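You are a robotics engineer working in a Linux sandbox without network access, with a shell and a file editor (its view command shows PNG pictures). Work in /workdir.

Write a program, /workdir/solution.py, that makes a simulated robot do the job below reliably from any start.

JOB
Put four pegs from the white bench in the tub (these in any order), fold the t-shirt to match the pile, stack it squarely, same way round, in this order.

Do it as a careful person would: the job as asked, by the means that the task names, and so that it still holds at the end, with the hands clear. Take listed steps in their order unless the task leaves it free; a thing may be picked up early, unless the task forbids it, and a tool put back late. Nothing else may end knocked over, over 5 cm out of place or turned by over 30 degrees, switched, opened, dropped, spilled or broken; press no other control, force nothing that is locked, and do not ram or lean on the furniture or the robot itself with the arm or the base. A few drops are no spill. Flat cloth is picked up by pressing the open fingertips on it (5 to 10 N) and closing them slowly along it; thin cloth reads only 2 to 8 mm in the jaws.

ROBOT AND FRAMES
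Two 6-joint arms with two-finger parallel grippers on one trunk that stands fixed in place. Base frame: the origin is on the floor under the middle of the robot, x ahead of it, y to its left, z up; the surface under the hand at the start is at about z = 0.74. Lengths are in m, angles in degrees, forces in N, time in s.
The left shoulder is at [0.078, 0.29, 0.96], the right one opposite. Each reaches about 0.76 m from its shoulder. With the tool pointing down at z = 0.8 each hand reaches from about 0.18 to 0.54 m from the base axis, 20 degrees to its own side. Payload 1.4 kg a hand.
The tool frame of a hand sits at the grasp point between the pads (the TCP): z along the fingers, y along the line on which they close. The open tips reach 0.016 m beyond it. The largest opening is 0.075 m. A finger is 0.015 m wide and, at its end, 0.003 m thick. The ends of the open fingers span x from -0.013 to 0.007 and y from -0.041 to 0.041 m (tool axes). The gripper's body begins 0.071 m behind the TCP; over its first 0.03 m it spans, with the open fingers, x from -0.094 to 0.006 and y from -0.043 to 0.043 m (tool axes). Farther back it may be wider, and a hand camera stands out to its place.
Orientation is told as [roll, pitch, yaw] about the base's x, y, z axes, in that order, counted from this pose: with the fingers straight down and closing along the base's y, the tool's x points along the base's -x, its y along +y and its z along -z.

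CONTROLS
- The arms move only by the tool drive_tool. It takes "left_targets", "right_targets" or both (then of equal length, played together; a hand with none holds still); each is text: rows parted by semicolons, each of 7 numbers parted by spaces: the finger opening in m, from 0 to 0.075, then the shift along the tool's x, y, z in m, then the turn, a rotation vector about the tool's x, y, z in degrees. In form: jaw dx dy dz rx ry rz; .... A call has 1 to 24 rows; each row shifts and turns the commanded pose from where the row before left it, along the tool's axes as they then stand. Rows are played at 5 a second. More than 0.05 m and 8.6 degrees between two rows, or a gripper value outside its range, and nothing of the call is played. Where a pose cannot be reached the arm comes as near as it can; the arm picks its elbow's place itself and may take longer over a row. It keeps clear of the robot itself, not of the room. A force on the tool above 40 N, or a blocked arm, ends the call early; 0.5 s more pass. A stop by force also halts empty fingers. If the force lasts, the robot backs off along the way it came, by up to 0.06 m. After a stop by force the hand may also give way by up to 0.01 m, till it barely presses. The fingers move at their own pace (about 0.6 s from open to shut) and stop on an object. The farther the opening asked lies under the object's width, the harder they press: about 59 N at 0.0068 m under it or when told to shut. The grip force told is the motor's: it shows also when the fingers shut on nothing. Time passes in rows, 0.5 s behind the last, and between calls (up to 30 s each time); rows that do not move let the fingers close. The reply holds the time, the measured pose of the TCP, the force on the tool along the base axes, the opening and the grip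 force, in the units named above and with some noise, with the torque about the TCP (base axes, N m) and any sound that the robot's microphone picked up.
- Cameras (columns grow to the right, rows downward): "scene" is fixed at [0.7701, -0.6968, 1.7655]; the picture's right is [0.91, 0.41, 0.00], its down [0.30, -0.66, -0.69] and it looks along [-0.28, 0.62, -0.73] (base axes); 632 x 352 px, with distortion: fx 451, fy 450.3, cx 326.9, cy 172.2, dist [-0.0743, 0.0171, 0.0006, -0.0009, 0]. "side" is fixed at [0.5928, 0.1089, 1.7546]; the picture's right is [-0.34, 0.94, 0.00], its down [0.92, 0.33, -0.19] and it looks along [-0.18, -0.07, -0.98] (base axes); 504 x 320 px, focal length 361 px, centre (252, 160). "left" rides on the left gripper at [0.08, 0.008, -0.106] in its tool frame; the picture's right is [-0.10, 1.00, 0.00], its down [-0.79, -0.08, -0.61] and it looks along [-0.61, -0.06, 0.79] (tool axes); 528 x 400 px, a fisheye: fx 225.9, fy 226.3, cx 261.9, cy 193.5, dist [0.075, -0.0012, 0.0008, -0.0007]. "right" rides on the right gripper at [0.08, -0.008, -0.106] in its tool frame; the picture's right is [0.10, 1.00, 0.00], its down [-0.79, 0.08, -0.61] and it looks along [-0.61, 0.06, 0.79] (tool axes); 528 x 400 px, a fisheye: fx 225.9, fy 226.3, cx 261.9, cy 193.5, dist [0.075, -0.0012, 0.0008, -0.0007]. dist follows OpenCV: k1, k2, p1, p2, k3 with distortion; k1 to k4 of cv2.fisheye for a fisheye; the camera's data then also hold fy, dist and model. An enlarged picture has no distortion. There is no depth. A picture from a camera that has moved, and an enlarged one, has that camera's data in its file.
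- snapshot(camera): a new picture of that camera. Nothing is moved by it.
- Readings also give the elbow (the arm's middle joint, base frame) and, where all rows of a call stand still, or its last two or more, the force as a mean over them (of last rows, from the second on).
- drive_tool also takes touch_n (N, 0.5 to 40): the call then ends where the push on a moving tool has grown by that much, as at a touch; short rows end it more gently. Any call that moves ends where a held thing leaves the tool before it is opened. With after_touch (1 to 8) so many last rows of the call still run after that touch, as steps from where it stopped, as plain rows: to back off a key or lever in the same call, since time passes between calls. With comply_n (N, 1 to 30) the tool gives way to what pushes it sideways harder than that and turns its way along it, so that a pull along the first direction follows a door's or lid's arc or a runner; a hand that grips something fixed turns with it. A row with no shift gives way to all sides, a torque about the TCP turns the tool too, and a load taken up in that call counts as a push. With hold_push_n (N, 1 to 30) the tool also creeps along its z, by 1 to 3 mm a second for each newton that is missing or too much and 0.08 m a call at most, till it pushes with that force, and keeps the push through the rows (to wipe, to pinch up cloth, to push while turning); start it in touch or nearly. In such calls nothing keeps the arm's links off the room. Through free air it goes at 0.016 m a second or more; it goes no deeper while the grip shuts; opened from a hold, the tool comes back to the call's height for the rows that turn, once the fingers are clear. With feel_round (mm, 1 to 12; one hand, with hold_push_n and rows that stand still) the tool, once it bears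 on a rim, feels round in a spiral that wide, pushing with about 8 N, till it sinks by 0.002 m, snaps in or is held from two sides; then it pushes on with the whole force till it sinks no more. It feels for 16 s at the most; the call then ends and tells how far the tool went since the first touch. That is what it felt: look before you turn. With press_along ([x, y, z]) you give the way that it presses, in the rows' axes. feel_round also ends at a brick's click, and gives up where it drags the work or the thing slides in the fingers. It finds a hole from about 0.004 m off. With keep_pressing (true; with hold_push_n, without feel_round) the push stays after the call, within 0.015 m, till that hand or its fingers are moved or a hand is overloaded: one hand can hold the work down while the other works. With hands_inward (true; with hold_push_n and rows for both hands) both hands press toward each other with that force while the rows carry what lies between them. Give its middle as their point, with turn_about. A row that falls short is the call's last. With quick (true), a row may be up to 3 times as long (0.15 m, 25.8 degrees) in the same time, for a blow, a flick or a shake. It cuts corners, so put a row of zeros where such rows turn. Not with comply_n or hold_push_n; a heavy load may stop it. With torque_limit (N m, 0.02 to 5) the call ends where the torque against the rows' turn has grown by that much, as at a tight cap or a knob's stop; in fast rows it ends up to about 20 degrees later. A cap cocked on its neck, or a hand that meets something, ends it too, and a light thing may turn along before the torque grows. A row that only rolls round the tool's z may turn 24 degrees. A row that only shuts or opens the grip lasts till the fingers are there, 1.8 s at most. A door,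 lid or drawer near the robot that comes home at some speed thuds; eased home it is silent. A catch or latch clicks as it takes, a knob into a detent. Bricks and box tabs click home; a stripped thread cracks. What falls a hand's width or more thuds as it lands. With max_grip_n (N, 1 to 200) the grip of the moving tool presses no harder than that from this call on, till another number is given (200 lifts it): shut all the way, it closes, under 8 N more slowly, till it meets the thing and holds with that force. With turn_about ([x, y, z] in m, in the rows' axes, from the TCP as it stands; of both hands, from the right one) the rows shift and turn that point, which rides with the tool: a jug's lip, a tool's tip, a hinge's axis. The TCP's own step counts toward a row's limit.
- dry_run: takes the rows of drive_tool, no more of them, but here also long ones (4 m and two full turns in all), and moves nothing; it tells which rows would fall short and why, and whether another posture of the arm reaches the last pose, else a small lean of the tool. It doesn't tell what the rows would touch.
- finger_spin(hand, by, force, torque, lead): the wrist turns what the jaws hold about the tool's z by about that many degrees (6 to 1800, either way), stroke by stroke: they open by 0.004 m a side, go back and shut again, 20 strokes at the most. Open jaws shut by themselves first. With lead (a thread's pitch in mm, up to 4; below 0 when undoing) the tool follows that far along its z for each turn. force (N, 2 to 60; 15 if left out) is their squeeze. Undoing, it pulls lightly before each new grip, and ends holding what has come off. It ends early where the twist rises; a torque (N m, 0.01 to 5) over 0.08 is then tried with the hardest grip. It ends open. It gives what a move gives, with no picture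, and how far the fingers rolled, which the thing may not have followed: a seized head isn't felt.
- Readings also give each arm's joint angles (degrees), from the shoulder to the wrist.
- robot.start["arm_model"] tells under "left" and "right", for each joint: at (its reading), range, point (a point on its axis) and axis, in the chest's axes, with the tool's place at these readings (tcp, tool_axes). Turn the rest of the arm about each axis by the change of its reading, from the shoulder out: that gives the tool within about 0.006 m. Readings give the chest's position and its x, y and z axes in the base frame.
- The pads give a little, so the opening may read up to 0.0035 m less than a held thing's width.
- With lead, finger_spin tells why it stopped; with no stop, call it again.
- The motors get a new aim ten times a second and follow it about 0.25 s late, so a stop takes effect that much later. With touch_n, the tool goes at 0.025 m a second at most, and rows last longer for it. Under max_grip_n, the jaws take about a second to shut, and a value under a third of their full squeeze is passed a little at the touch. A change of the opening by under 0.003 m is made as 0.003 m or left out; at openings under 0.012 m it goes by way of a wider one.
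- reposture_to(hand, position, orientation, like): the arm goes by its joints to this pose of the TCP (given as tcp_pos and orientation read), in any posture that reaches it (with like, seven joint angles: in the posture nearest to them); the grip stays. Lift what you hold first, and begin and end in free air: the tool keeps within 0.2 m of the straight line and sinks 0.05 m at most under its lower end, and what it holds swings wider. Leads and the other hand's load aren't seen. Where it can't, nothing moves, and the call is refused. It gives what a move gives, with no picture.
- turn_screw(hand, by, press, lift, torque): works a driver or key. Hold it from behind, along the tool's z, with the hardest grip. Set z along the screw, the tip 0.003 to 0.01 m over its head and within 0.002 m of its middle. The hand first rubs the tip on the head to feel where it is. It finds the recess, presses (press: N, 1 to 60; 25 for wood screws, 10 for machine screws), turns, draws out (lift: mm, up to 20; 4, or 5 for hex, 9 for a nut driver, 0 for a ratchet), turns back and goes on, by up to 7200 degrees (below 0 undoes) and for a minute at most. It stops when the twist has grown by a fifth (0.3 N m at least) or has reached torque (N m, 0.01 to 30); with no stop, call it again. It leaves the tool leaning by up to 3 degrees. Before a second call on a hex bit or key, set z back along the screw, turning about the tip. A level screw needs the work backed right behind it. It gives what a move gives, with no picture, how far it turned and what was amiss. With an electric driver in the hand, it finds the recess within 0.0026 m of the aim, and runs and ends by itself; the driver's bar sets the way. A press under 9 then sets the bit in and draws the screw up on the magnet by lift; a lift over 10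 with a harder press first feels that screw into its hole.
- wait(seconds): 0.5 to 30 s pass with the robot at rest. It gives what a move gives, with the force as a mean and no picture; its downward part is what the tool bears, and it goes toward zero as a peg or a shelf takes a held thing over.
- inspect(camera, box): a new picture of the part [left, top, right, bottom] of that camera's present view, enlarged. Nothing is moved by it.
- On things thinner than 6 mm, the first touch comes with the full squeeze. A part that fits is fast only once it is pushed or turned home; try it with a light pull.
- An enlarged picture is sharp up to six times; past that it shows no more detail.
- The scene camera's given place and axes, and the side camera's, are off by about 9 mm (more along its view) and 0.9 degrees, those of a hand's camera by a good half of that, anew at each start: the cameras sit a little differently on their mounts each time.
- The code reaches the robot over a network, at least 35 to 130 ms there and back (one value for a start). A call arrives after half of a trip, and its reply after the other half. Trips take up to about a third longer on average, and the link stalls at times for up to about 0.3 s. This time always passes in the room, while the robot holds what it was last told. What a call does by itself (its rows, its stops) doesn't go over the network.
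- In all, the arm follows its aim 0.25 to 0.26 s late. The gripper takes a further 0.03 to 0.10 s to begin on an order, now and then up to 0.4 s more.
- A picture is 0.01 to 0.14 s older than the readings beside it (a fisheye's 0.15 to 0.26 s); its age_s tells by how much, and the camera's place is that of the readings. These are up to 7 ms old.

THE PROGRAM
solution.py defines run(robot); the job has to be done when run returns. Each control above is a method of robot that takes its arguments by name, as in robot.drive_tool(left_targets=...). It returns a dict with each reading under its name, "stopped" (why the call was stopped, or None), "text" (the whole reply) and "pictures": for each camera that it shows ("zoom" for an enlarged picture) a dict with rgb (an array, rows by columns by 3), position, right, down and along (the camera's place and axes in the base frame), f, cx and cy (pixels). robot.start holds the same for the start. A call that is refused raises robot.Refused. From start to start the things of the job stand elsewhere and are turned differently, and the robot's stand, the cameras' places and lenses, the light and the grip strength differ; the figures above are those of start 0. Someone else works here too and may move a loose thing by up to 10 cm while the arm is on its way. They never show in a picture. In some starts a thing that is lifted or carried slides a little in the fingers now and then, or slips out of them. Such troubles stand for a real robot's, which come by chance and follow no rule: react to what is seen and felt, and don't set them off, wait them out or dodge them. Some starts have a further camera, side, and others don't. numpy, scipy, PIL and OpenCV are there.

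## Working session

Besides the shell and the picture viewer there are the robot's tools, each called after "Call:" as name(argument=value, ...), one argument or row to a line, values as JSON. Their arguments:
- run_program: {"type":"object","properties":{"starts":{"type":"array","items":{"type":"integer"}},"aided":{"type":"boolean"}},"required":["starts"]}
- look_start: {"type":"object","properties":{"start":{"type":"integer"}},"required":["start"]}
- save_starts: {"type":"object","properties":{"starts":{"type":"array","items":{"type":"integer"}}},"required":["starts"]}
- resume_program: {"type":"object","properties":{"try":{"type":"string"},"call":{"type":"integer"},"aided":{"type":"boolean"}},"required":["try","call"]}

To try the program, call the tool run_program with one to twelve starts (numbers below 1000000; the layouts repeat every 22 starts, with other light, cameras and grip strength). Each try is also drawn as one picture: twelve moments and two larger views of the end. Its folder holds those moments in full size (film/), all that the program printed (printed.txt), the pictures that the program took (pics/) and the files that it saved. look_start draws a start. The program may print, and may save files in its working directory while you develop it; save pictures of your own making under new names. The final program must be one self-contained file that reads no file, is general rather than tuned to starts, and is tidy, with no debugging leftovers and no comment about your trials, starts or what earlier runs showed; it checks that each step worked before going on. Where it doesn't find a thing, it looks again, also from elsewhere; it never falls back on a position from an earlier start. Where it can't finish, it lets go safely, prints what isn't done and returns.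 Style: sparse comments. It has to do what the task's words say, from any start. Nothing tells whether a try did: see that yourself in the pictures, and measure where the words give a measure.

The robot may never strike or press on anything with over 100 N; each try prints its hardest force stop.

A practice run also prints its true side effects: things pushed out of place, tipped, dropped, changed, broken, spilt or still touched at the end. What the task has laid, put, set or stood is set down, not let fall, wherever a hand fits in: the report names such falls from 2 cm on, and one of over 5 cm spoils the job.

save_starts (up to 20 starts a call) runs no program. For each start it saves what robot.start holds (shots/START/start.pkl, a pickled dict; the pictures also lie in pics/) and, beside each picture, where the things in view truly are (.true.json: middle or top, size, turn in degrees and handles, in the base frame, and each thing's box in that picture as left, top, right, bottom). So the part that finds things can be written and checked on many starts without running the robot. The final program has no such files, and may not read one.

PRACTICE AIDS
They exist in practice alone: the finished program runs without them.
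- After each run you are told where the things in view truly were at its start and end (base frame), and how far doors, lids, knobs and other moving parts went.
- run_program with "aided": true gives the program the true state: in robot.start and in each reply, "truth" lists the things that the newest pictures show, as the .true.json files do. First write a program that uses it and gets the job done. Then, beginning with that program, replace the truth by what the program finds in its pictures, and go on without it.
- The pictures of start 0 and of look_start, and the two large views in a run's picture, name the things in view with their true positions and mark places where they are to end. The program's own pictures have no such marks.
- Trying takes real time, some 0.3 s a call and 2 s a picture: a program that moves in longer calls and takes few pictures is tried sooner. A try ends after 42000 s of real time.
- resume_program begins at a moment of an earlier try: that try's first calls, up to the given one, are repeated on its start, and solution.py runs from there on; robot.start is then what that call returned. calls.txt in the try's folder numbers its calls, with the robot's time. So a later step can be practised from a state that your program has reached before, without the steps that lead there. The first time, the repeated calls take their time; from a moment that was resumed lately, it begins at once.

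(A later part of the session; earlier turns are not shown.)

```bash
cd /workdir; cat src/d_see.py
```

```text
# ---------------------------------------------------------------- seeing

COLOURS = {
    "cloth": lambda r, g, b: (g > 1.3 * r + 0.015) & (b > 1.2 * r) & (g > 0.78 * b),
    "red": lambda r, g, b: (r > 1.55 * g + 0.03) & (r > 1.5 * b) & (g - b < 0.33 * (r - g)),
    "yellow": lambda r, g, b: (b < 0.58 * g - 0.012) & (g > 0.62 * r) & (r > 0.95 * g),
    "ochre": lambda r, g, b: (b < 0.8 * g - 0.012) & (r > 0.92 * g) & (r < 1.3 * g) & (g > 0.35),
    "floor": lambda r, g, b: (r > 1.2 * g + 0.01) & (g > 1.12 * b),
    "white": lambda r, g, b: (g > 0.4) & (r < 1.2 * g) & (g < 1.15 * r) & (g < 1.3 * b) & (b < 1.2 * g),
}
MARK_HEIGHT = {"peg": BENCH + 0.008, "tub": BENCH + 0.028, "print": BENCH + 0.04}

Mark = namedtuple("Mark", "kind frame ray")
Outline = namedtuple("Outline", "points normals")
Match = namedtuple("Match", "score frame found")


class Grid:
    """A metric raster over a part of the bench."""

    def __init__(self, low, high, step):
        self.low, self.step = np.array(low, float), step
        self.xy = np.dstack(np.meshgrid(*(np.arange(a, b, step) for a, b in zip(low, high)), indexing="ij"))

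    def sample(self, image, points):
        cells = np.moveaxis((np.asarray(points) - self.low) / self.step, -1, 0)
        return ndimage.map_coordinates(image.astype(np.float32), cells.reshape(2, -1), order=1).reshape(cells.shape[1:])

    def within(self, frame, half):
        return (abs(frame.local(self.xy)) < half).all(-1)

    def blobs(self, mask, least):
        """The connected parts of a mask that have at least this area, the largest first."""
        _, labels, stats, _ = cv2.connectedComponentsWithStats(mask.astype(np.uint8))
        areas = stats[:, cv2.CC_STAT_AREA] * self.step ** 2
        return [labels == k for k in np.argsort(-areas) if k and areas[k] >= least]

    def outline(self, mask):
        rings = cv2.findContours(mask.astype(np.uint8), cv2.RETR_EXTERNAL, cv2.CHAIN_APPROX_NONE)[0]
        ring = self.low + max(rings, key=len)[:, 0, ::-1] * self.step
        points, normals = outline_of(ndimage.gaussian_filter1d(ring, 1, axis=0, mode="wrap"))
        return Outline(points + normals * self.step / 2, normals)


def morph(mask, operation, cells):
    disc = cv2.getStructuringElement(cv2.MORPH_ELLIPSE, (2 * cells + 1,) * 2)
    return cv2.morphologyEx(mask.astype(np.uint8), operation, disc) > 0


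def filled(mask, convex=False):
    solid = np.zeros(mask.shape, np.uint8)
    for ring in cv2.findContours(mask.astype(np.uint8), cv2.RETR_EXTERNAL, cv2.CHAIN_APPROX_SIMPLE)[0]:
        cv2.fillPoly(solid, [cv2.convexHull(ring) if convex else ring], 1)
    return solid > 0


def box_of(points):
    """The least rectangle round the points: a frame along its length, and its size."""
    centre, size, angle = cv2.minAreaRect(np.float32(points))
    return Frame(centre, angle + 90 * (size[0] < size[1])), np.sort(size)[::-1]


def corners_of(half):
    return np.array([[1, 1], [-1, 1], [-1, -1], [1, -1]]) * half


def outline_of(polygon):
    """Points a centimetre apart along a closed line, anticlockwise, with outward normals."""
    ring = np.vstack([polygon, polygon[:1]])
    if cv2.contourArea(np.float32(ring), True) < 0:
        ring = ring[::-1]
    along = np.r_[0, np.cumsum(norm(np.diff(ring, axis=0)))]
    marks = np.linspace(0, along[-1], max(int(along[-1] / 0.01), 4), endpoint=False)
    points = np.c_[np.interp(marks, along, ring[:, 0]), np.interp(marks, along, ring[:, 1])]
    return Outline(points, way(heading(np.roll(points, -1, 0) - np.roll(points, 1, 0)) - 90))


def settle(outline, shape, frame):
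    """Slides a shape onto those stretches of an outline that nearly agree with it."""
    tree = cKDTree(np.c_[shape.points, 0.02 * shape.normals])
    for reach in (0.03, 0.022, 0.016, 0.014, 0.014):
        points = frame.local(outline.points)
        gap, near = tree.query(np.c_[points, 0.02 * outline.normals @ frame.axes.T])
        normals, weight = shape.normals[near], np.maximum(1 - (gap / reach) ** 2, 0)
        slope = np.c_[normals, points[:, 0] * normals[:, 1] - points[:, 1] * normals[:, 0]] * weight[:, None]
        miss = ((points - shape.points[near]) * normals).sum(1)
        step = np.linalg.solve(slope.T @ slope + np.diag([0.3, 0.3, 0.01]), slope.T @ (miss * weight))
        frame = Frame(frame.world(step[:2]), frame.yaw + np.degrees(step[2]))
    ring = np.float32(shape.points)
    beyond = sum(cv2.pointPolygonTest(ring, point, True) < -0.018 for point in points.tolist())
    seen = cKDTree(np.c_[points, 0.02 * outline.normals @ frame.axes.T]).query(tree.data)[0] < 0.017
    return Match(0.01 * (np.maximum(1 - (gap / 0.02) ** 2, 0).sum() - 0.5 * beyond), frame, seen)


def matches(outline, shape, count=8):
    """The best ways to lay a shape on an outline, by letting edges of like direction vote."""
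    centre, middle = outline.points.mean(0), shape.points.mean(0)
    turns = np.round((heading(outline.normals)[:, None] - heading(shape.normals)) / 4).astype(int)
    turns = (turns[..., None] + np.arange(-2, 3)) % 90
    turned = np.array([Frame((0, 0), 4 * k).world(shape.points - middle) for k in range(90)])
    cells = (outline.points - centre)[:, None, None] - turned[turns, np.arange(len(shape.points))[:, None]]
    cells = np.round(cells / 0.01).astype(int) + 32
    keep = ((cells >= 0) & (cells < 64)).all(-1)
    votes = np.bincount((turns * 4096 + cells[..., 0] * 64 + cells[..., 1])[keep], minlength=90 * 4096)
    votes = cv2.blur(votes.reshape(-1, 64).astype(np.float32), (3, 3)).reshape(90, 64, 64)
    found = []
    for _ in range(count):
        k, i, j = np.unravel_index(votes.argmax(), votes.shape)
        votes[np.arange(k - 3, k + 4) % 90, max(i - 5, 0):i + 6, max(j - 5, 0):j + 6] = 0
        guess = Frame(centre + 0.01 * np.array([i - 32, j - 32]), 4 * k)
        found.append(settle(outline, shape, Frame(guess.world(-middle), guess.yaw)))
    return sorted(found, key=lambda match: -match.score)


class Sight(View):
    """A picture together with the arms' posture, sorted into colours."""

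    def __init__(self, picture, name, body):
        super().__init__(picture, name)
        self.joints, self.jaws = {h: body.joints(h) for h in HANDS}, {h: body.width(h) for h in HANDS}
        pos, axes = body.reading(name) if name in HANDS else (np.zeros(3), np.eye(3))
        self.mount = axes.T @ (self.pos - pos), axes.T @ self.axes
        self.seat = name, name in HANDS and abs(self.joints[name] - PARK).max() < 4
        self.masks = {}
        patch = self.project(at(Grid((0.3, -0.65), (0.8, 0.4), 0.02).xy, BENCH))
        patch = self.rgb[tuple(patch[self.inside(patch)].astype(int).T[::-1])]
        patch = patch if len(patch) > 20 else self.rgb[::8, ::8].reshape(-1, 3)
        white = np.median(patch[patch.min(1) >= np.percentile(patch.min(1), 80)], 0)
        self.colour = np.moveaxis(self.rgb / np.float32(np.maximum(white, 1)), -1, 0)
        self.masks["clear"] = self.unhidden(body)

    def unhidden(self, body):
        """Where neither an arm, the trunk nor a shelf over the bench is in the way."""
        clear = np.ones(self.rgb.shape[:2], np.float32)
        ring = way(np.arange(0, 360, 30))
        edge = outline_of(corners_of(TRUNK_HALF)).points
        shapes = [np.vstack([at(edge, TRUNK_TOP), at(edge, TRUNK_TOP - 0.04)])]
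        for hand in HANDS:
            balls = body.arm[hand].balls(self.joints[hand], self.jaws[hand])
            if hand == self.name:
                pos, axes = body.reading(hand)
                finger = np.array([[-0.004, 0.022], [0.005, 0.022], [0.034, -0.05], [0.022, -0.1], [-0.004, -0.15]])
                finger = finger + [self.jaws[hand] / 2, 0]
                for part in (finger, finger * [-1, 1], np.vstack([finger[2:], finger[:1:-1] * [-1, 1]])):
                    shapes.append(pos + 0.006 * axes[:, 0] + outline_of(part).points @ axes[:, 1:].T)
                balls = balls[:9]
            for ball in balls:
                ray = unit(ball[:3] - self.pos)
                across = unit(np.cross(ray, [0.6, 0.8, 0.01]))
                shapes.append(ball[:3] + (ball[3] + 0.015) * ring @ [across, np.cross(ray, across)])
        brown = morph((self.mask("floor") + self.mask("yellow") > 0) & (self.name not in HANDS), cv2.MORPH_CLOSE, 2)
        for ring in cv2.findContours(brown.astype(np.uint8), cv2.RETR_EXTERNAL, cv2.CHAIN_APPROX_SIMPLE)[0]:
            spots = np.float32(self.ground(ring[:, 0]))
            if spots[:, 0].min() > 0.4 and cv2.contourArea(spots) > 0.05 and not self.inside(ring, 1).all():
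                cv2.fillPoly(clear, [ring], 0)
                cv2.fillPoly(self.mask("yellow"), [ring], 0)
        for pixels in map(self.project, shapes):
            pixels = pixels[pixels[:, 0] > -9e3]
            if len(pixels) > 2:
                cv2.fillConvexPoly(clear, cv2.convexHull(np.int32(pixels)), 0)
        return clear

    def mask(self, colour):
        if colour not in self.masks:
            if colour == "garment":
                mask = filled(morph(self.mask("cloth"), cv2.MORPH_CLOSE, 1))
            elif colour == "tub":
                mask = filled(morph(self.mask("yellow"), cv2.MORPH_CLOSE, 2), convex=True)
            elif colour == "print":
                mask = self.mask("ochre") * filled(morph(self.mask("cloth"), cv2.MORPH_CLOSE, 2), convex=True)
            elif colour == "peg":
                mask = self.mask("red") > self.mask("tub")
            else:
                mask = COLOURS[colour](*self.colour)
            self.masks[colour] = mask.astype(np.float32)
        return self.masks[colour]

    def map(self, colours, grid, z):
        """These masks as they fall on the grid at height z."""
        pixels = self.project(at(grid.xy, z)).astype(np.float32)
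        return [cv2.remap(self.mask(colour), pixels, None, cv2.INTER_LINEAR) for colour in colours]

    def marks(self, kinds=tuple(MARK_HEIGHT)):
        """The pegs, the tub and the yellow of a shirt's print, where they are wholly in view."""
        found = []
        for kind in kinds:
            mask = morph(self.mask(kind), cv2.MORPH_CLOSE, 2).astype(np.uint8)
            for ring in cv2.findContours(mask, cv2.RETR_EXTERNAL, cv2.CHAIN_APPROX_NONE)[0]:
                ring = ring[:, 0]
                if len(ring) < 14 or not self.inside(ring, 2).all() or not self.mask("clear")[tuple(ring.T[::-1])].all():
                    continue
                hull = self.ground(cv2.convexHull(ring)[:, 0], MARK_HEIGHT[kind])
                box, (length, width) = box_of(hull)
                fits = {"peg": 0.05 < length < 0.115 and 0.007 < width < 0.048,
                        "tub": 0.11 < length < 0.22 and 0.085 < width < 0.19,
                        "print": 0.09 < length < 0.18 and 0.018 < width < 0.06}[kind]
                if fits and 0.1 < box.origin[0] < 0.9 and abs(box.origin[1]) < 0.8 \
                        and self.local_rays(ring)[:, 2].min() > 0.52:
                    mass = cv2.moments(np.float32(hull * 1000))
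                    centre = np.array([mass["m10"], mass["m01"]]) / mass["m00"] / 1000
                    yaw = heading([mass["mu20"] - mass["mu02"], 2 * mass["mu11"]]) / 2
                    found.append(Mark(kind, Frame(centre, yaw), unit(at(centre, MARK_HEIGHT[kind]) - self.pos) @ self.axes))
        return found


def footprint(sights, colour, grid, heights, unseen=0.0):
    """How surely each cell has the colour at all these heights; steep views count the most."""
    total, weights = unseen * 1e-6, 1e-6
    for sight in sights:
        shown, clear = np.min([sight.map((colour, "clear"), grid, z) for z in heights], 0)
        slant = ((grid.xy - sight.pos[:2]) ** 2).sum(-1) / (sight.pos[2] - BENCH) ** 2
        weight = (clear > 0.99) / (0.15 + slant)
        total, weights = total + shown * weight, weights + weight
    return total / weights


class Eyes:
    """Takes pictures, and works out from shared marks where the cameras and the hands truly are."""

    def __init__(self, body):
        self.body = body
        self.cameras = [name for name in ("side", "scene") + HANDS if name in body.now["pictures"]]
        self.errors, self.mounts = {}, {}

    def camera_pose(self, name, joints, mount, error):
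        pos, axes = self.body.arm[name].forward(joints) if name in HANDS else (np.zeros(3), np.eye(3))
        return pos + axes @ (mount[0] + error[3:]), axes @ mount[1] @ turn(error[:3])

    def correct(self, sight):
        error = self.errors.get(sight.seat, np.zeros(6))
        sight.pos, sight.axes = self.camera_pose(sight.name, sight.joints.get(sight.name), sight.mount, error)
        return sight

    def look(self, name):
        self.body.call("snapshot", camera=name)
        keep(name, self.body.now)  #DEV
        sight = Sight(self.body.now["pictures"][name], name, self.body)
        self.mounts[name] = sight.mount
        return self.correct(sight)

    def overview(self):
        return [self.look(name) for name in self.cameras]

    def postures(self, hand, low, high, count):
        """Free postures of one arm with its hand inside a box, and where its camera is in each."""
        arm, dice = self.body.arm[hand], np.random.default_rng(0)
        pos = dice.uniform(low, high, (count, 3))
        out = arm.bearing(pos)
        axes = facing(out + dice.uniform(-100, 100, count), dice.uniform(0, 55, count), out + dice.normal(0, 25, count))
        joints, room = arm.solve(pos, axes)
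        joints = joints[room.min(1) > 8]
        joints = joints[np.minimum(*self.body.gaps({hand: joints}, dict.fromkeys(HANDS, OPEN))[hand]).min(1) > 0.045]
        return joints, *self.camera_pose(hand, joints, self.mounts[hand], np.zeros(6))

    def viewpoints(self, hand, marks, count):
        """Unlike working postures of one arm from which its camera sees many of the marks."""
        middle, half = np.array([0.45, 0.075 * SIGN[hand], 0.99]), np.array([0.2, 0.275, 0.11])
        joints, pos, axes = self.postures(hand, middle - half, middle + half, 1500)
        lines = (marks - pos[:, None]) @ axes
        x, y, z = np.moveaxis(unit(lines), -1, 0)
        worth = (((z > 0.66) & (y > -0.62) & (y < 0.5 * abs(x) - 0.28)) / np.sqrt(norm(lines))).sum(1) + 0.01
        chosen, novelty = [], np.full(len(joints), 90.0)
        for _ in range(count):
            chosen.append(joints[np.argmax(worth * novelty ** 2)])
            novelty = np.minimum(novelty, norm(joints - chosen[-1]))
        return sorted(chosen, key=lambda q: -q[5])

    def lookout(self, hand, point):
        """The posture from which a hand's camera sees all round a point, most steeply and closely."""
        joints, pos, axes = self.postures(hand, point + [-0.2, -0.2, 0.22], point + [0.2, 0.2, 0.42], 12000)
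        if not len(joints):
            raise Failure("the hand cannot get there to look")
        ring = at(point[:2] + 0.165 * way(np.arange(0, 360, 20)), point[2])
        x, y, _ = np.moveaxis(unit((ring - pos[:, None]) @ axes), -1, 0)
        hidden = np.max([-0.68 - y, y - 0.8 * abs(x) + 0.13, abs(x) - 0.8, 0 * x], (0, 2))
        return joints[np.argmin(3 * hidden + norm(pos[:, :2] - point[:2]) + 0.3 * pos[:, 2])]

    def pair_marks(self, sights, reach):
        """Tells which marks in these pictures are the same thing."""
        things, sightings = [], []
        for sight in sights:
            marks = sight.marks()
            shifts = [xy - m.frame.origin for m in marks for kind, xy in things if kind == m.kind]
            shifts = np.array([shift for shift in shifts if norm(shift) < reach] or [np.zeros(2)])
            agreement = np.maximum(0.035 - norm(shifts[:, None] - shifts), 0).sum(1)
            shift = shifts[np.argmax(agreement - 0.1 * norm(shifts))]
            for mark in marks:
                gaps = [norm(xy - mark.frame.origin - shift) + (kind != mark.kind) for kind, xy in things]
                number = int(np.argmin(gaps + [0.045]))
                if number == len(things):
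                    things.append((mark.kind, mark.frame.origin + shift))
                sightings.append((sight, number, mark.ray))
        return things, sightings

    def calibrate(self, sights):
        """Fits the joints' offsets, the cameras' seats and the marks' places to all sightings at once."""
        for reach in (0.1, 0.02):
            things, sightings = self.pair_marks(sights, reach)
            if len(sightings) < len(things) + 6:
                raise Failure("too few things are in view to calibrate on")
            groups = {}
            for sight, number, ray in sightings:
                groups.setdefault(sight.seat, []).append((sight, sight.joints.get(sight.name, 0), number, ray))
            groups = {seat: [np.array(column) for column in zip(*rows)] for seat, rows in groups.items()}
            places = np.array([at(xy, MARK_HEIGHT[kind]) for kind, xy in things])
            spread = np.concatenate([[1.0, 1.4, 1.6, 2.1, 1.4, 2.1] * 2]
                                    + [np.repeat([0.4, 0.003] if name in HANDS else [0.55, 0.007], 3) for name, _ in groups]
                                    + [[0.05, 0.05, 0.001 if kind == "peg" else 0.004] for kind, _ in things])

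            def misfit(x):
                bias, errors, shifts = np.split(x * spread, [12, 12 + 6 * len(groups)])
                self.errors = dict(zip(groups, errors.reshape(-1, 6)))
                for hand, offsets in zip(HANDS, bias.reshape(2, 6)):
                    self.body.arm[hand].bias = offsets
                parts = [x]
                for seat, (seen_in, joints, numbers, rays) in groups.items():
                    pos, axes = self.camera_pose(seat[0], joints, seen_in[0].mount, self.errors[seat])
                    lines = (places + shifts.reshape(-1, 3))[numbers] - pos
                    blur = np.array([0.001 if things[k][0] == "peg" else 0.003 for k in numbers])
                    miss = (unit(lines) - apply(axes, rays)) / np.hypot(0.002, blur / norm(lines))[:, None]
                    parts.append((miss / (1 + (miss ** 2).sum(1, keepdims=True) / 9) ** 0.35).ravel())
                return np.concatenate(parts)

            misfit(optimize.least_squares(misfit, np.zeros(len(spread)), max_nfev=60).x)
            for sight in sights:
                self.correct(sight)
```

```bash
cd /workdir; wc -l src/*.py; cat src/i_shirt.py
```

```text
   183 src/a_kin.py
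    58 src/b_cam.py
   365 src/c_body.py
   326 src/d_see.py
   193 src/e_bench.py
   191 src/f_pegs.py
   117 src/g_shape.py
   106 src/h_hold.py
   204 src/i_shirt.py
   173 src/j_stack.py
    75 src/k_job.py
  1991 total
# ---------------------------------------------------------------- spreading and folding

HANG = np.array([0.47, 1.23])
WIDEST = 0.54
WIPE = 0.03
HEM_SWIVEL = -8.0
# Where a side fold is held: so far along the hem from its corner, and along the shoulder from the neck.
CREASE_GRIPS = np.array([0.047, 0.074])
# With one side folded in: how far the other hem corner, neck point and sleeve tip lie from the crease, and the leeway.
FROM_CREASE = np.array([[0.268, 0.158, 0.36], [0.026, 0.023, 0.032]])
FOLDED_WIDTH = 0.208


class Shirt:
    """Takes the shirt from loose, through one side and both sides folded in, to a packet."""

    def __init__(self, bench):
        self.bench, self.body = bench, bench.body
        self.stage, self.heaped, self.held = "loose", True, None
        self.grips, self.prints = CREASE_GRIPS, [0]
        self.misses = self.creases = 0
        self.dice = np.random.default_rng(0)

    def work(self):
        """One step, chosen by how the shirt lies after the last one."""
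        shape, stage = Shape(self.bench.grid, self.bench.shirt), self.stage
        self.stage, self.heaped = "loose", bool(shape.area < 0.045)
        self.prints.append(self.print_area())
        try:
            if stage == "one side" and (found := self.one_side_in(shape)):
                self.fold_far_side(shape, *found)
            elif stage == "strip" and (found := self.strip(shape)):
                self.fold_in_half(shape, found)
            else:
                self.spread(shape)
            self.misses = 0
        except Miss:
            self.misses = (self.misses + 1) % 5
            self.stage = stage if self.misses < 3 else "loose"
            self.prints.pop()
            raise

    def lane(self, creased):
        """The y on which the shirt is laid out, between the pile and the tub."""
        return np.clip(self.bench.pile.world(corners_of(PILE_HALF))[:, 1].max() + 0.3, V.get("lane", -0.04) * creased, 0.05)

    def print_area(self):
        grid = Grid((0.2, -0.4), (0.85, 0.4), 0.005)
        white, ochre = (footprint(self.bench.sights, colour, grid, [BENCH + 0.008]) for colour in ("white", "ochre"))
        inner = self.bench.grid.sample(morph(self.bench.shirt, cv2.MORPH_ERODE, 5), grid.xy) > 0.5
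        return ((white + ochre > 0.5) & inner).sum() * grid.step ** 2

    def just_held(self, pair):
        return self.held is not None and norm(pair[:, None] - self.held).min(1).max() < 0.075

    def inset(self):
        """How far inside the edge the cloth is pinched; deeper after each miss, and on a heap."""
        return INSET + 0.008 * min(self.misses + self.heaped, 2)

    def choices(self, shape):
        """Kinds of hold with the pinches for the left and the right hand, the most telling first."""
        inset, patient = self.inset(), self.misses < 3
        for side in shape.sides():
            if side.sense < 0 and not self.just_held(side.hem[:1]) and self.creases < 8 and patient:
                pair = [point_on(line, grip) for line, grip in zip(side[1:], self.grips)]
                yield "crease", [Pinch(a - inset * unit(a - b), heading(a - b)) for a, b in (pair, pair[::-1])]
        pairs = [("hem", pair) for pair in shape.hems() if not self.just_held(pair) and patient]
        if not pairs and self.held is not None and 0.26 < norm(self.held[0] - self.held[1]) < 0.38 and shape.shoulders_away():
            corner = shape.corner_near(self.held[1])
            for inward, reach in ((0, 0.675), (0.02, 0.665), (0.04, 0.655), (0.06, 0.635)):
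                hem = min(shape.points, key=lambda point: norm(point - corner - [0, inward]))
                shoulder = min(shape.points[norm(shape.points - self.body.arm["right"].base) < reach],
                               key=lambda point: norm(Frame(corner, HEM_SWIVEL).local(point) - [0.44, 0.07]))
                yield "side", [shape.pinch(hem, inset), shape.pinch(shoulder, inset)]
        pairs += [("sleeves", pair) for _, pair in sorted(shape.sleeves(), key=lambda sleeve: sleeve[0])
                  if not self.just_held(pair) and patient and not self.heaped]
        doubt = 0.03 * (1 + self.misses)
        edges = sorted(shape.edges(), key=lambda edge: 0.25 * self.just_held(edge[1]) - self.dice.normal(edge[0], doubt))
        for kind, pair in pairs + [("any", pair) for _, pair in edges[:12]]:
            for order in sorted((1, -1), key=lambda order: abs(swivel(pair[::order]))):
                yield kind, [shape.pinch(corner, inset) for corner in pair[::order]]

    def spread(self, shape):
        """Takes the shirt at two places, lets it hang from them and lays it out.

        Held on the line of a side fold, that side hangs down double and lands folded over the shirt."""
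        for kind, pinches in self.choices(shape):
            points, outward = (np.array(column) for column in zip(*pinches))
            if abs(swivel(points)) > 125 or not self.bench.is_free(np.vstack([points, points + INSET * way(outward)])):
                continue
            span = min(norm(points[0] - points[1]) + 0.004, WIDEST)
            place = np.array([HANG[0], self.lane(kind == "crease")])
            height, taut = (1.17, max(span, 0.415)) if kind == "crease" else (HANG[1], span)
            course = [at(points, BENCH + 0.1), abreast((points.mean(0) + place) / 2, 1.02, span, swivel(points) / 2),
                      abreast(place, height, taut)]
            hold = Hold(self.body, pinches, course, jaw=PINCH_JAW + self.inset() - INSET)
            log("choice", kind, points.tolist(), hold.plan and hold.plan.cost)  #DEV
            if hold.plan:
                draw(points, kind, self.bench)  #DEV
                hold.pinch([TWO_LAYERS if kind == "crease" and self.misses < 2 else ONE_LAYER, ONE_LAYER])
                self.held, self.creases = None, (self.creases + 1) * (kind == "crease")
                hold.lift().take(hold.plan, 0, speed=0.25).take(hold.plan, 1, 2, speed=0.4).play()
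                span = self.stretch(hold, place, height, taut)
                held("hang")  #DEV
                self.stage = "one side" if kind == "crease" else "loose"
                return self.lay_out(hold, span, place[1], kind == "crease")
        return self.fetch(shape)

    def fetch(self, shape):
        """Brings a shirt that both hands cannot reach at once to the middle of the bench."""
        for hand in sorted(HANDS, key=lambda h: norm(shape.cells.mean(0) - self.body.arm[h].base)):
            goal = np.array([0.45, -0.1 * SIGN[hand]])
            for point in sorted(shape.points[::5], key=lambda point: norm(point - goal) + self.dice.normal(0, 0.02)):
                pinch = shape.pinch(point, self.inset())
                course = leaving([at([pinch.point], BENCH + 0.2), at([goal], BENCH + 0.15), at([goal], BENCH + 0.03)])
                if self.bench.is_free([point]) and (hold := Hold(self.body, [pinch], course, [hand], jaw=0.06)).plan:
                    draw([pinch.point, goal], "fetch", self.bench)  #DEV
                    hold.pinch()
                    self.held = None
                    return hold.release(hold.lift().take(hold.plan, 0, -3, speed=0.3), hold.plan)
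        raise Failure("the shirt is out of reach")

    def stretch(self, hold, place, height, span):
        """Parts the hands until they lag behind, which shows that the cloth is taut; tells that span."""
        while True:
            reached = norm(np.subtract(*hold.tips()))
            log("stretch", span, reached)  #DEV
            if span - reached > 0.016 or span >= WIDEST or not hold.gripping():
                return reached - V.get("ease", 0.3) * max(span - reached, 0)
            span += np.interp(span - reached, [0.004, 0.012], [0.06, 0.03])
            Move(self.body).take(hold.onward([abreast(place, height, span)]), 0).play()

    def lay_out(self, hold, span, lane, creased):
        """Lets the shirt hang still at arm's length, and lays it down while drawing back."""
        height, slope, turned = 1.15, (0.25, 0.18), 0
        if span < 0.42 and not creased:
            height, slope, turned = (1.22, (0.11, 0.035), HEM_SWIVEL) if span < 0.36 else (1.26, (0.09, 0.04), 0)
        farthest = outstretched(self.body, abreast([0, lane], 0, span, turned)[:, 1], height)
        frame = Frame((0, lane), turned)
        frame = Frame((frame.local(farthest)[:, 0].min() / frame.axes[0, 0], lane), turned)
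        end = max(self.bench.near(lane + np.array([-0.23, 0.23])).max() + 0.04, V.get("near", 0.325) if creased else 0.305) - span / 2 * frame.axes[0, 1]
        end = (end - frame.origin[0]) / frame.axes[0, 0]
        course = [abreast(frame.world([x, 0]), z, span, turned)
                  for x, z in ((0, height), (-slope[0], height - slope[1]), (end + 0.06, BENCH + 0.07), (end, BENCH + 0.02))]
        plan = hold.onward(leaving(course, V.get("wipe", WIPE) * creased * unit(course[-1] - course[-1][::-1])[:, :2]))
        self.held = course[-1][:, :2]
        move = Move(self.body).take(plan, 0, speed=0.45).pause(V.get("pause", 3))
        hold.release(move.take(plan, 1, 2, speed=V.get("speed", 0.4)).take(plan, 3, speed=0.2), plan)

    def one_side_in(self, shape):
        """A frame along the crease, and the open side, if the shirt lies face down with the other side neatly in."""
        side = next((side for side in shape.sides() if side.sense < 0), None)
        if not side:
            return None
        marks = np.array([side.hem[0], side.shoulder[0], side.shoulder[-1]])
        frame = Frame(marks[0], heading(marks[0] - marks[1]) + 13)
        edge = frame.local(shape.points)
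        edge = edge[(edge[:, 1] > 0.18) & (abs(edge[:, 0] + 0.215) < 0.17)]
        if len(edge) < 20 or abs(frame.yaw - 90) > 30:
            return None
        slope, offset = np.polyfit(*edge.T, 1)
        frame = Frame(frame.world([0, offset]), frame.yaw + heading([1, slope]))
        (along, across), marks = frame.local(shape.cells).T, frame.local(marks)
        off, band = -marks[:, 1] - FROM_CREASE[0], along[abs(across + 0.045) < 0.02]
        self.grips = np.clip(self.grips + np.clip(off[:2], -0.015, 0.015) * [0.3, -0.4], CREASE_GRIPS - 0.01, CREASE_GRIPS + 0.01)
        square = abs([band.max(), band.min()] - marks[:2, 0]).max() < 0.027 and np.ptp(band) > 0.435
        face_down = self.prints[-1] < min(0.0006, self.prints[-2] / 2)
        log("one side", off, [band.max(), band.min()] - marks[:2, 0], np.ptp(band), self.prints[-2:])  #DEV
        return (frame, side) if face_down and square and (abs(off) < FROM_CREASE[1]).all() else None

    def fold_far_side(self, shape, frame, side):
        pinches = [shape.pinch(shape.corner_near(place), self.inset()) for place in (side.hem[0], side.shoulder[-1])]
        grips = frame.local([pinch.point for pinch in pinches])
        crease = np.maximum(-FOLDED_WIDTH, frame.local([side.hem[0], side.shoulder[0]])[:, 1] + [0.052, -0.06])
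        ends = np.c_[grips[:, 0], 2 * crease - grips[:, 1] - V.get("allow", [0.01, 0.04])]
        first, last = at(frame.world(grips), BENCH + 0.005), at(frame.world(ends), BENCH + np.array([0.022, 0.028]))
        draw(frame.world([[0, 0], [-.46, 0], [-.46, crease[1]], [0, crease[0]]]))  #DEV
        self.fold("strip", pinches, arc(first, last, 0.35 * norm(last - first)), jaw=PINCH_JAW + self.inset() - INSET)

    def fold(self, stage, pinches, course, **manner):
        draw([pinch.point for pinch in pinches], "fold", self.bench)  #DEV
        course = np.array(leaving(course, V.get("wipe", WIPE) * unit((course[-1] - course[0])[:, :2])))
        hold = easiest(Hold(self.body, pinches[::order], course[:, ::order], **manner)
                       for order in (1, -1) if abs(swivel(course[0, ::order])) < 125)
        hold.pinch()
        self.stage = stage
        hold.release(hold.lift().take(hold.plan, 0, -3, speed=0.24), hold.plan)

    def strip(self, shape):
        box = squared(shape, 90)
        log("strip", box.frame.origin, box.frame.yaw, box.half, box.excess, box.fill)  #DEV
        return box if (abs(box.half - [0.222, PILE_HALF[1]]) < [0.03, 0.028]).all() and box.excess < 0.04 else None

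    def fold_in_half(self, shape, strip):
        """Lays the shoulders over onto the hem."""
        frame, inset = strip.frame, self.inset() + V.get("deeper", 0.008)
        along, across = frame.local(shape.cells).T
        sides = np.percentile(across[abs(along + strip.half[0] - 0.05) < 0.015], [99, 1]) + [-0.02, 0.02]
        points = np.array([shape.edge_on(Frame(frame.world([0, side]), frame.yaw + 180)) for side in sides]) + inset * frame.axes[0]
        ends = np.c_[V.get("half", 0.005) - frame.local(points)[:, 0], 1.06 * sides - 0.06 * sides.mean()]
        draw(frame.world(corners_of(strip.half)))  #DEV
        self.fold("packet", [Pinch(point, frame.yaw + 180 + splay) for point, splay in zip(points, V.get("splay", 25) * np.array([-1, 1]))],
                  arc(at(points, BENCH + 0.005), at(frame.world(ends), BENCH + 0.032), [0.125, 0.125]),
                  firm=SQUARE, jaw=PINCH_JAW + inset - INSET)
```

```bash
cd /workdir; cat src/j_stack.py src/k_job.py
```

```text
# ---------------------------------------------------------------- stacking

TOWING = (0.1, 0.008, 0.008)
TOW_INSET = 0.035
TOW_STRETCH = 0.012
TOW_LAG = 4.5
PACKET_HEIGHT = 0.022


def drawbar(grip):
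    """How far behind the gripped spot the point lies about which a dragged packet turns."""
    return norm(grip) + PILE_HALF @ PILE_HALF / 3 / norm(grip)


def trailed(packet, grip, place):
    """Where a packet gets to when the gripped spot is drawn straight to a place."""
    pull = place - packet.world(grip)
    askew = np.tan(np.radians(packet.yaw + heading(grip) - heading(pull)) / 2) * np.exp(-norm(pull) / drawbar(grip))
    yaw = heading(pull) + 2 * np.degrees(np.arctan(askew)) - heading(grip)
    return Frame(Frame(place, yaw).world(-grip), yaw)


def towpath(packet, pile, grip, handles):
    """Places for the gripped spot, and how far the packet has turned at each; it follows like a trailer."""
    headings = way(np.array([packet.yaw, pile.yaw]) + heading(grip) + [0, TOW_LAG])
    first, last = np.array([packet.world(grip), pile.world(grip + TOW_STRETCH * unit(grip))]) - drawbar(grip) * headings
    lead, trail = norm(last - first) * np.array(handles)[:, None] * headings
    knots, share = [first, first + lead, last - trail, last], np.linspace(0, 1, 200)[:, None]
    axle = sum(weight * share ** k * (1 - share) ** (3 - k) * knots[k] for k, weight in enumerate((1, 3, 3, 1)))
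    ahead = unit(np.gradient(axle, axis=0, edge_order=2))
    track = axle + drawbar(grip) * ahead
    done = np.r_[0, np.cumsum(norm(np.diff(track, axis=0)))]
    marks = np.searchsorted(done, np.linspace(0, done[-1] - 1e-6, 15))
    return track[marks], wrap(heading(ahead[marks]) - heading(ahead[0]))


def misalignment(packet, pile):
    """How far the packet's edges are from the pile's, where they are farthest."""
    return abs(pile.local(packet.world(corners_of(PILE_HALF))) - corners_of(PILE_HALF)).max()


class Stack:
    """Tows the packet by a corner of its fold up onto the pile; it never hangs, so it stays folded."""

    def __init__(self, shirt):
        self.shirt, self.bench, self.body = shirt, shirt.bench, shirt.body
        self.packet = self.emblem = self.corners = None
        self.misses = self.pulls = self.refolds = 0
        self.done = False

    def work(self):
        """Looks at the packet and draws it on, until it lies squarely on the pile."""
        if not self.pulls and not self.size_up():
            return self.start_over()
        if self.pulls:
            overhang = self.locate()
            off = misalignment(self.packet, self.bench.pile)
            self.done = max(off, overhang - 0.006) < min(0.011 + 0.002 * (self.pulls + self.misses), 0.022)
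            if self.done:
                return None
            if self.pulls + self.misses > 7 or overhang > off + 0.025:
                return self.take_off()
        return self.pull()

    def start_over(self):
        log("start over")  #DEV
        self.shirt.stage, self.bench.pile_covered = "loose", False
        self.misses, self.pulls, self.refolds = 0, 0, self.refolds + 1

    def from_above(self, xy, z):
        """The cloth round a place and the prints on it, as the right hand sees them from straight above."""
        sight, grid = self.bench.look_down("right", at(xy, z)), Grid(xy - 0.3, xy + 0.3, 0.002)
        self.bench.sights.append(sight)  #DEV
        blobs = grid.blobs(morph(footprint([sight], "garment", grid, [z - 0.01]) > 0.5, cv2.MORPH_OPEN, 2), 0.015)
        if not blobs:
            raise Failure("there is no cloth where it was seen before")
        cloth = min(blobs, key=lambda blob: norm(grid.xy[blob].mean(0) - xy))
        prints = [Frame(sight.ground(sight.project(at(mark.frame.origin, MARK_HEIGHT["print"])), z), mark.frame.yaw)
                  for mark in sight.marks(["print"])]
        return Shape(grid, filled(cloth, convex=True)), prints

    def size_up(self):
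        """Measures the pile and the packet; tells whether the packet is neat, face up and of the pile's size."""
        bench = self.bench
        box = squared(self.from_above(bench.pile.origin, PILE_TOP)[0], bench.pile.yaw)
        log("pile", bench.pile.origin, bench.pile.yaw, box.frame.origin, box.frame.yaw, box.half)  #DEV
        if abs(box.half - PILE_HALF).max() < 0.015:
            bench.pile = box.frame
        guess = squared(Shape(bench.grid, bench.shirt), 90).frame
        shape, prints = self.from_above(guess.origin, BENCH + PACKET_HEIGHT)
        box = squared(shape, guess.yaw)
        prints = [Frame(box.frame.local(mark.origin), mark.yaw - box.frame.yaw) for mark in prints]
        self.emblem = next((mark for mark in prints if (abs(mark.origin - [-0.06, 0]) < 0.055).all()), None)
        self.packet = box.frame
        self.corners = [box.frame.local(shape.corner_near(corner)) for corner in box.frame.world(corners_of(box.half)[[2, 1]])]
        log("packet", box.frame.origin, box.frame.yaw, box.half, box.excess, box.fill, [(m.origin, wrap(m.yaw - 90, 180)) for m in prints], self.corners)  #DEV
        draw(box.frame.world(corners_of(box.half)), "packet", self.bench)  #DEV
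        flaws = [*abs(box.half - PILE_HALF) / 0.0125, box.excess / 0.018, (1 - box.fill) / 0.07]
        return bool(self.emblem) and max(flaws) < V.get("lax", 1) + 0.2 * self.refolds

    def locate(self):
        """Finds the packet by its print, near where it should be; tells how far any cloth overhangs the pile."""
        pile = self.bench.pile
        floor = np.interp(norm(self.packet.origin - pile.origin), [0.1, 0.22], [PILE_TOP, BENCH])
        shape, prints = self.from_above(pile.origin if floor == PILE_TOP else self.packet.origin, floor + PACKET_HEIGHT)
        mark = min(prints, key=lambda mark: norm(self.packet.local(mark.origin) - self.emblem.origin), default=None)
        if mark:
            yaw = self.packet.yaw + wrap(mark.yaw - self.emblem.yaw - self.packet.yaw, 180)
            self.packet = Frame(Frame(mark.origin, yaw).world(-self.emblem.origin), yaw)
        log("lies", len(prints), pile.local(self.packet.origin), wrap(self.packet.yaw - pile.yaw), misalignment(self.packet, pile), pile.local(shape.points).min(0), pile.local(shape.points).max(0))  #DEV
        draw(self.packet.world(corners_of(PILE_HALF)), "lies", self.bench)  #DEV
        return (abs(pile.local(shape.points)) - PILE_HALF).max() if mark else np.inf

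    def grip(self, corner):
        return corner - (TOW_INSET + 0.006 * min(self.misses, 2)) * unit(np.sign(corner))

    def floor(self, place):
        return BENCH if distance_to(place, self.bench.pile, PILE_HALF) > 0.005 else PILE_TOP + 0.003

    def tows(self):
        """Ways to bring the packet onto the pile from afar, the most gently curved first."""
        grip = self.grip(self.corners[0])
        if norm(self.packet.origin - self.bench.pile.origin) > 0.11:
            for handles in ((0.25, 0.2), (0.15, 0.15), (0.1, 0.1), (0.05, 0.06)):
                yield grip, *towpath(self.packet, self.bench.pile, grip, handles)

    def tugs(self):
        """Straight pulls at either corner that square the packet up, the better one first."""
        pile, packet, options = self.bench.pile, self.packet, []
        for grip in map(self.grip, self.corners):
            places = pile.world(grip + Grid((-0.03, -0.03), (0.031, 0.031), 0.003).xy.reshape(-1, 2))
            ends = [(trailed(packet, grip, place), place) for place in places if (packet.local(place) - grip) @ unit(grip) > -0.006]
            end, place = min(ends, key=lambda end: misalignment(end[0], pile), default=(packet, None))
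            if misalignment(end, pile) < misalignment(packet, pile) - 0.003:
                options.append((misalignment(end, pile), grip, np.linspace(packet.world(grip), place, 3),
                                np.linspace(0, wrap(end.yaw - packet.yaw), 3)))
        log("tugs", [(o[0], o[1], self.packet.local(o[2][-1]) - o[1]) for o in options])  #DEV
        return [option[1:] for option in sorted(options, key=lambda option: option[0])]

    def pull(self):
        pile = self.bench.pile
        self.misses += 1
        for grip, track, turns in [*self.tows(), *self.tugs()]:
            pinch = Pinch(track[0], self.packet.yaw + heading(np.sign(grip)))
            heights = np.interp(distance_to(track[:-1], pile, PILE_HALF), [0.05, 0.12], [PILE_TOP + 0.025, BENCH + 0.018])
            course = leaving(at(track, np.r_[heights, PILE_TOP + 0.015])[:, None], 0.015 * way(pinch.outward + turns[-1]))
            hold = Hold(self.body, [pinch], course, ["right"], np.r_[turns, turns[-1], turns[-1]], LEVEL, TOWING,
                        self.floor(track[0]), PINCH_JAW + TOW_INSET - INSET)
            log("tow", hold.plan and hold.plan.cost, grip, pile.local(track[[0, -1]]).tolist(), turns[-1])  #DEV
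            if hold.plan:
                draw(self.packet.world(corners_of(PILE_HALF))); draw(np.array(course)[:, 0], "tow", self.bench)  #DEV
                hold.pinch(TWO_LAYERS)
                self.misses, self.pulls, self.bench.pile_covered = 0, self.pulls + 1, True
                arrived = hold.lift().take(hold.plan, 0, -3, speed=0.18 if len(track) > 3 else 0.06).attempt()
                reached = np.argmin(norm(track - hold.tips()[0, :2]))
                yaw = self.packet.yaw + turns[reached]
                self.packet = Frame(Frame(track[reached], yaw).world(-grip), yaw)
                if not arrived:
                    raise Failure("the pull at the folded shirt was cut short")
                return hold.release(Move(self.body), hold.plan)
        raise Failure("the right hand cannot draw the shirt squarely onto the pile")

    def take_off(self):
        """Lifts a shirt that has come undone off the pile, to be folded again."""
        grip = self.packet.world(self.grip(self.corners[1]) * (0.8 - 0.3 * (self.misses % 3)))
        self.misses += 1
        course = leaving([at([grip], BENCH + 0.3), at([(0.45, -0.05)], BENCH + 0.25), at([(0.42, 0.1)], BENCH + 0.03)])
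        hold = easiest(Hold(self.body, [Pinch(grip, self.body.arm["right"].bearing(grip) + spin)], course, ["right"],
                            floor=self.floor(grip), jaw=0.06) for spin in (70, 90, 110))
        draw([grip], "take off", self.bench)  #DEV
        hold.pinch()
        self.start_over()
        hold.release(hold.lift().take(hold.plan, 0, -3, speed=0.25), hold.plan)
# ---------------------------------------------------------------- the job

PEGS = 4


class Job:
    """Chooses each step by what the last look at the bench shows, so that a step that failed is made up for."""

    def __init__(self, robot):
        self.body = Body(robot)
        self.bench = Bench(self.body)
        self.pegs, self.shirt = Pegs(self.bench), Shirt(self.bench)
        self.stack = Stack(self.shirt)
        self.tries, self.trouble = Counter(), "it did not come out right"

    def work(self):
        """The steps that are due, in their order, each with how often it may be taken."""
        bench, pegs, shirt = self.bench, self.pegs, self.shirt
        if not bench.eyes.errors:
            yield bench.get_bearings, 2
        if not (bench.tub and bench.pile) or bench.shirt is None and not bench.pile_covered:
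            yield bench.search, 4
        if bench.tub and (pegs.stored < PEGS or not self.tries[shirt.work]):
            if bench.find_pegs():
                yield pegs.store_one, 18
            elif pegs.stored < PEGS:
                yield bench.search, 1
        if bench.pile and (bench.shirt is not None or bench.pile_covered) and not self.stack.done:
            if bench.tub and pegs.tub_in_the_way():
                yield pegs.set_tub_aside, 5
            if not in_time(self): return  #DEV
            yield (self.stack.work, 24) if shirt.stage == "packet" else (shirt.work, 48)

    def tidying(self):
        if not self.pegs.tub_is_home():
            yield (self.pegs.return_tub, 6) if self.bench.tub else (self.bench.search, 5)

    def attempt(self, step):
        try:
            step()
        except Exception as trouble:
            log("FAIL", trouble if isinstance(trouble, Failure) else traceback.format_exc())  #DEV
            self.trouble = trouble
            with contextlib.suppress(Failure):
                self.body.let_go()

    def carry_out(self, steps):
        while step := next((step for step, limit in steps() if self.tries[step] < limit), None):
            self.tries[step] += 1
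            log("STEP", step.__qualname__, self.shirt.stage); checkpoint(self)  #DEV
            self.attempt(step)
            if step != self.bench.search:
                self.attempt(self.bench.survey)

    def undone(self):
        if self.bench.pegs or self.pegs.stored < PEGS:
            yield "only %d pegs are known to be in the tub" % min(self.pegs.stored, PEGS - len(self.bench.pegs))
        if self.shirt.stage != "packet":
            yield "the t-shirt is not folded"
        if not self.stack.done:
            yield "the t-shirt does not lie squarely on the pile"
        if not self.pegs.tub_is_home():
            yield "the tub is not back in its place"


def run(robot):
    robot = Spy(robot)  #DEV
    job = Job(robot)
    prepare(job)  #DEV
    job.carry_out(job.work)
    job.carry_out(job.tidying)
    job.body.park()
    undone = "; ".join(job.undone())
    finish(job, undone)  #DEV
    print("Not done: %s. Last trouble: %s." % (undone, job.trouble) if undone else "The job is done.")
```

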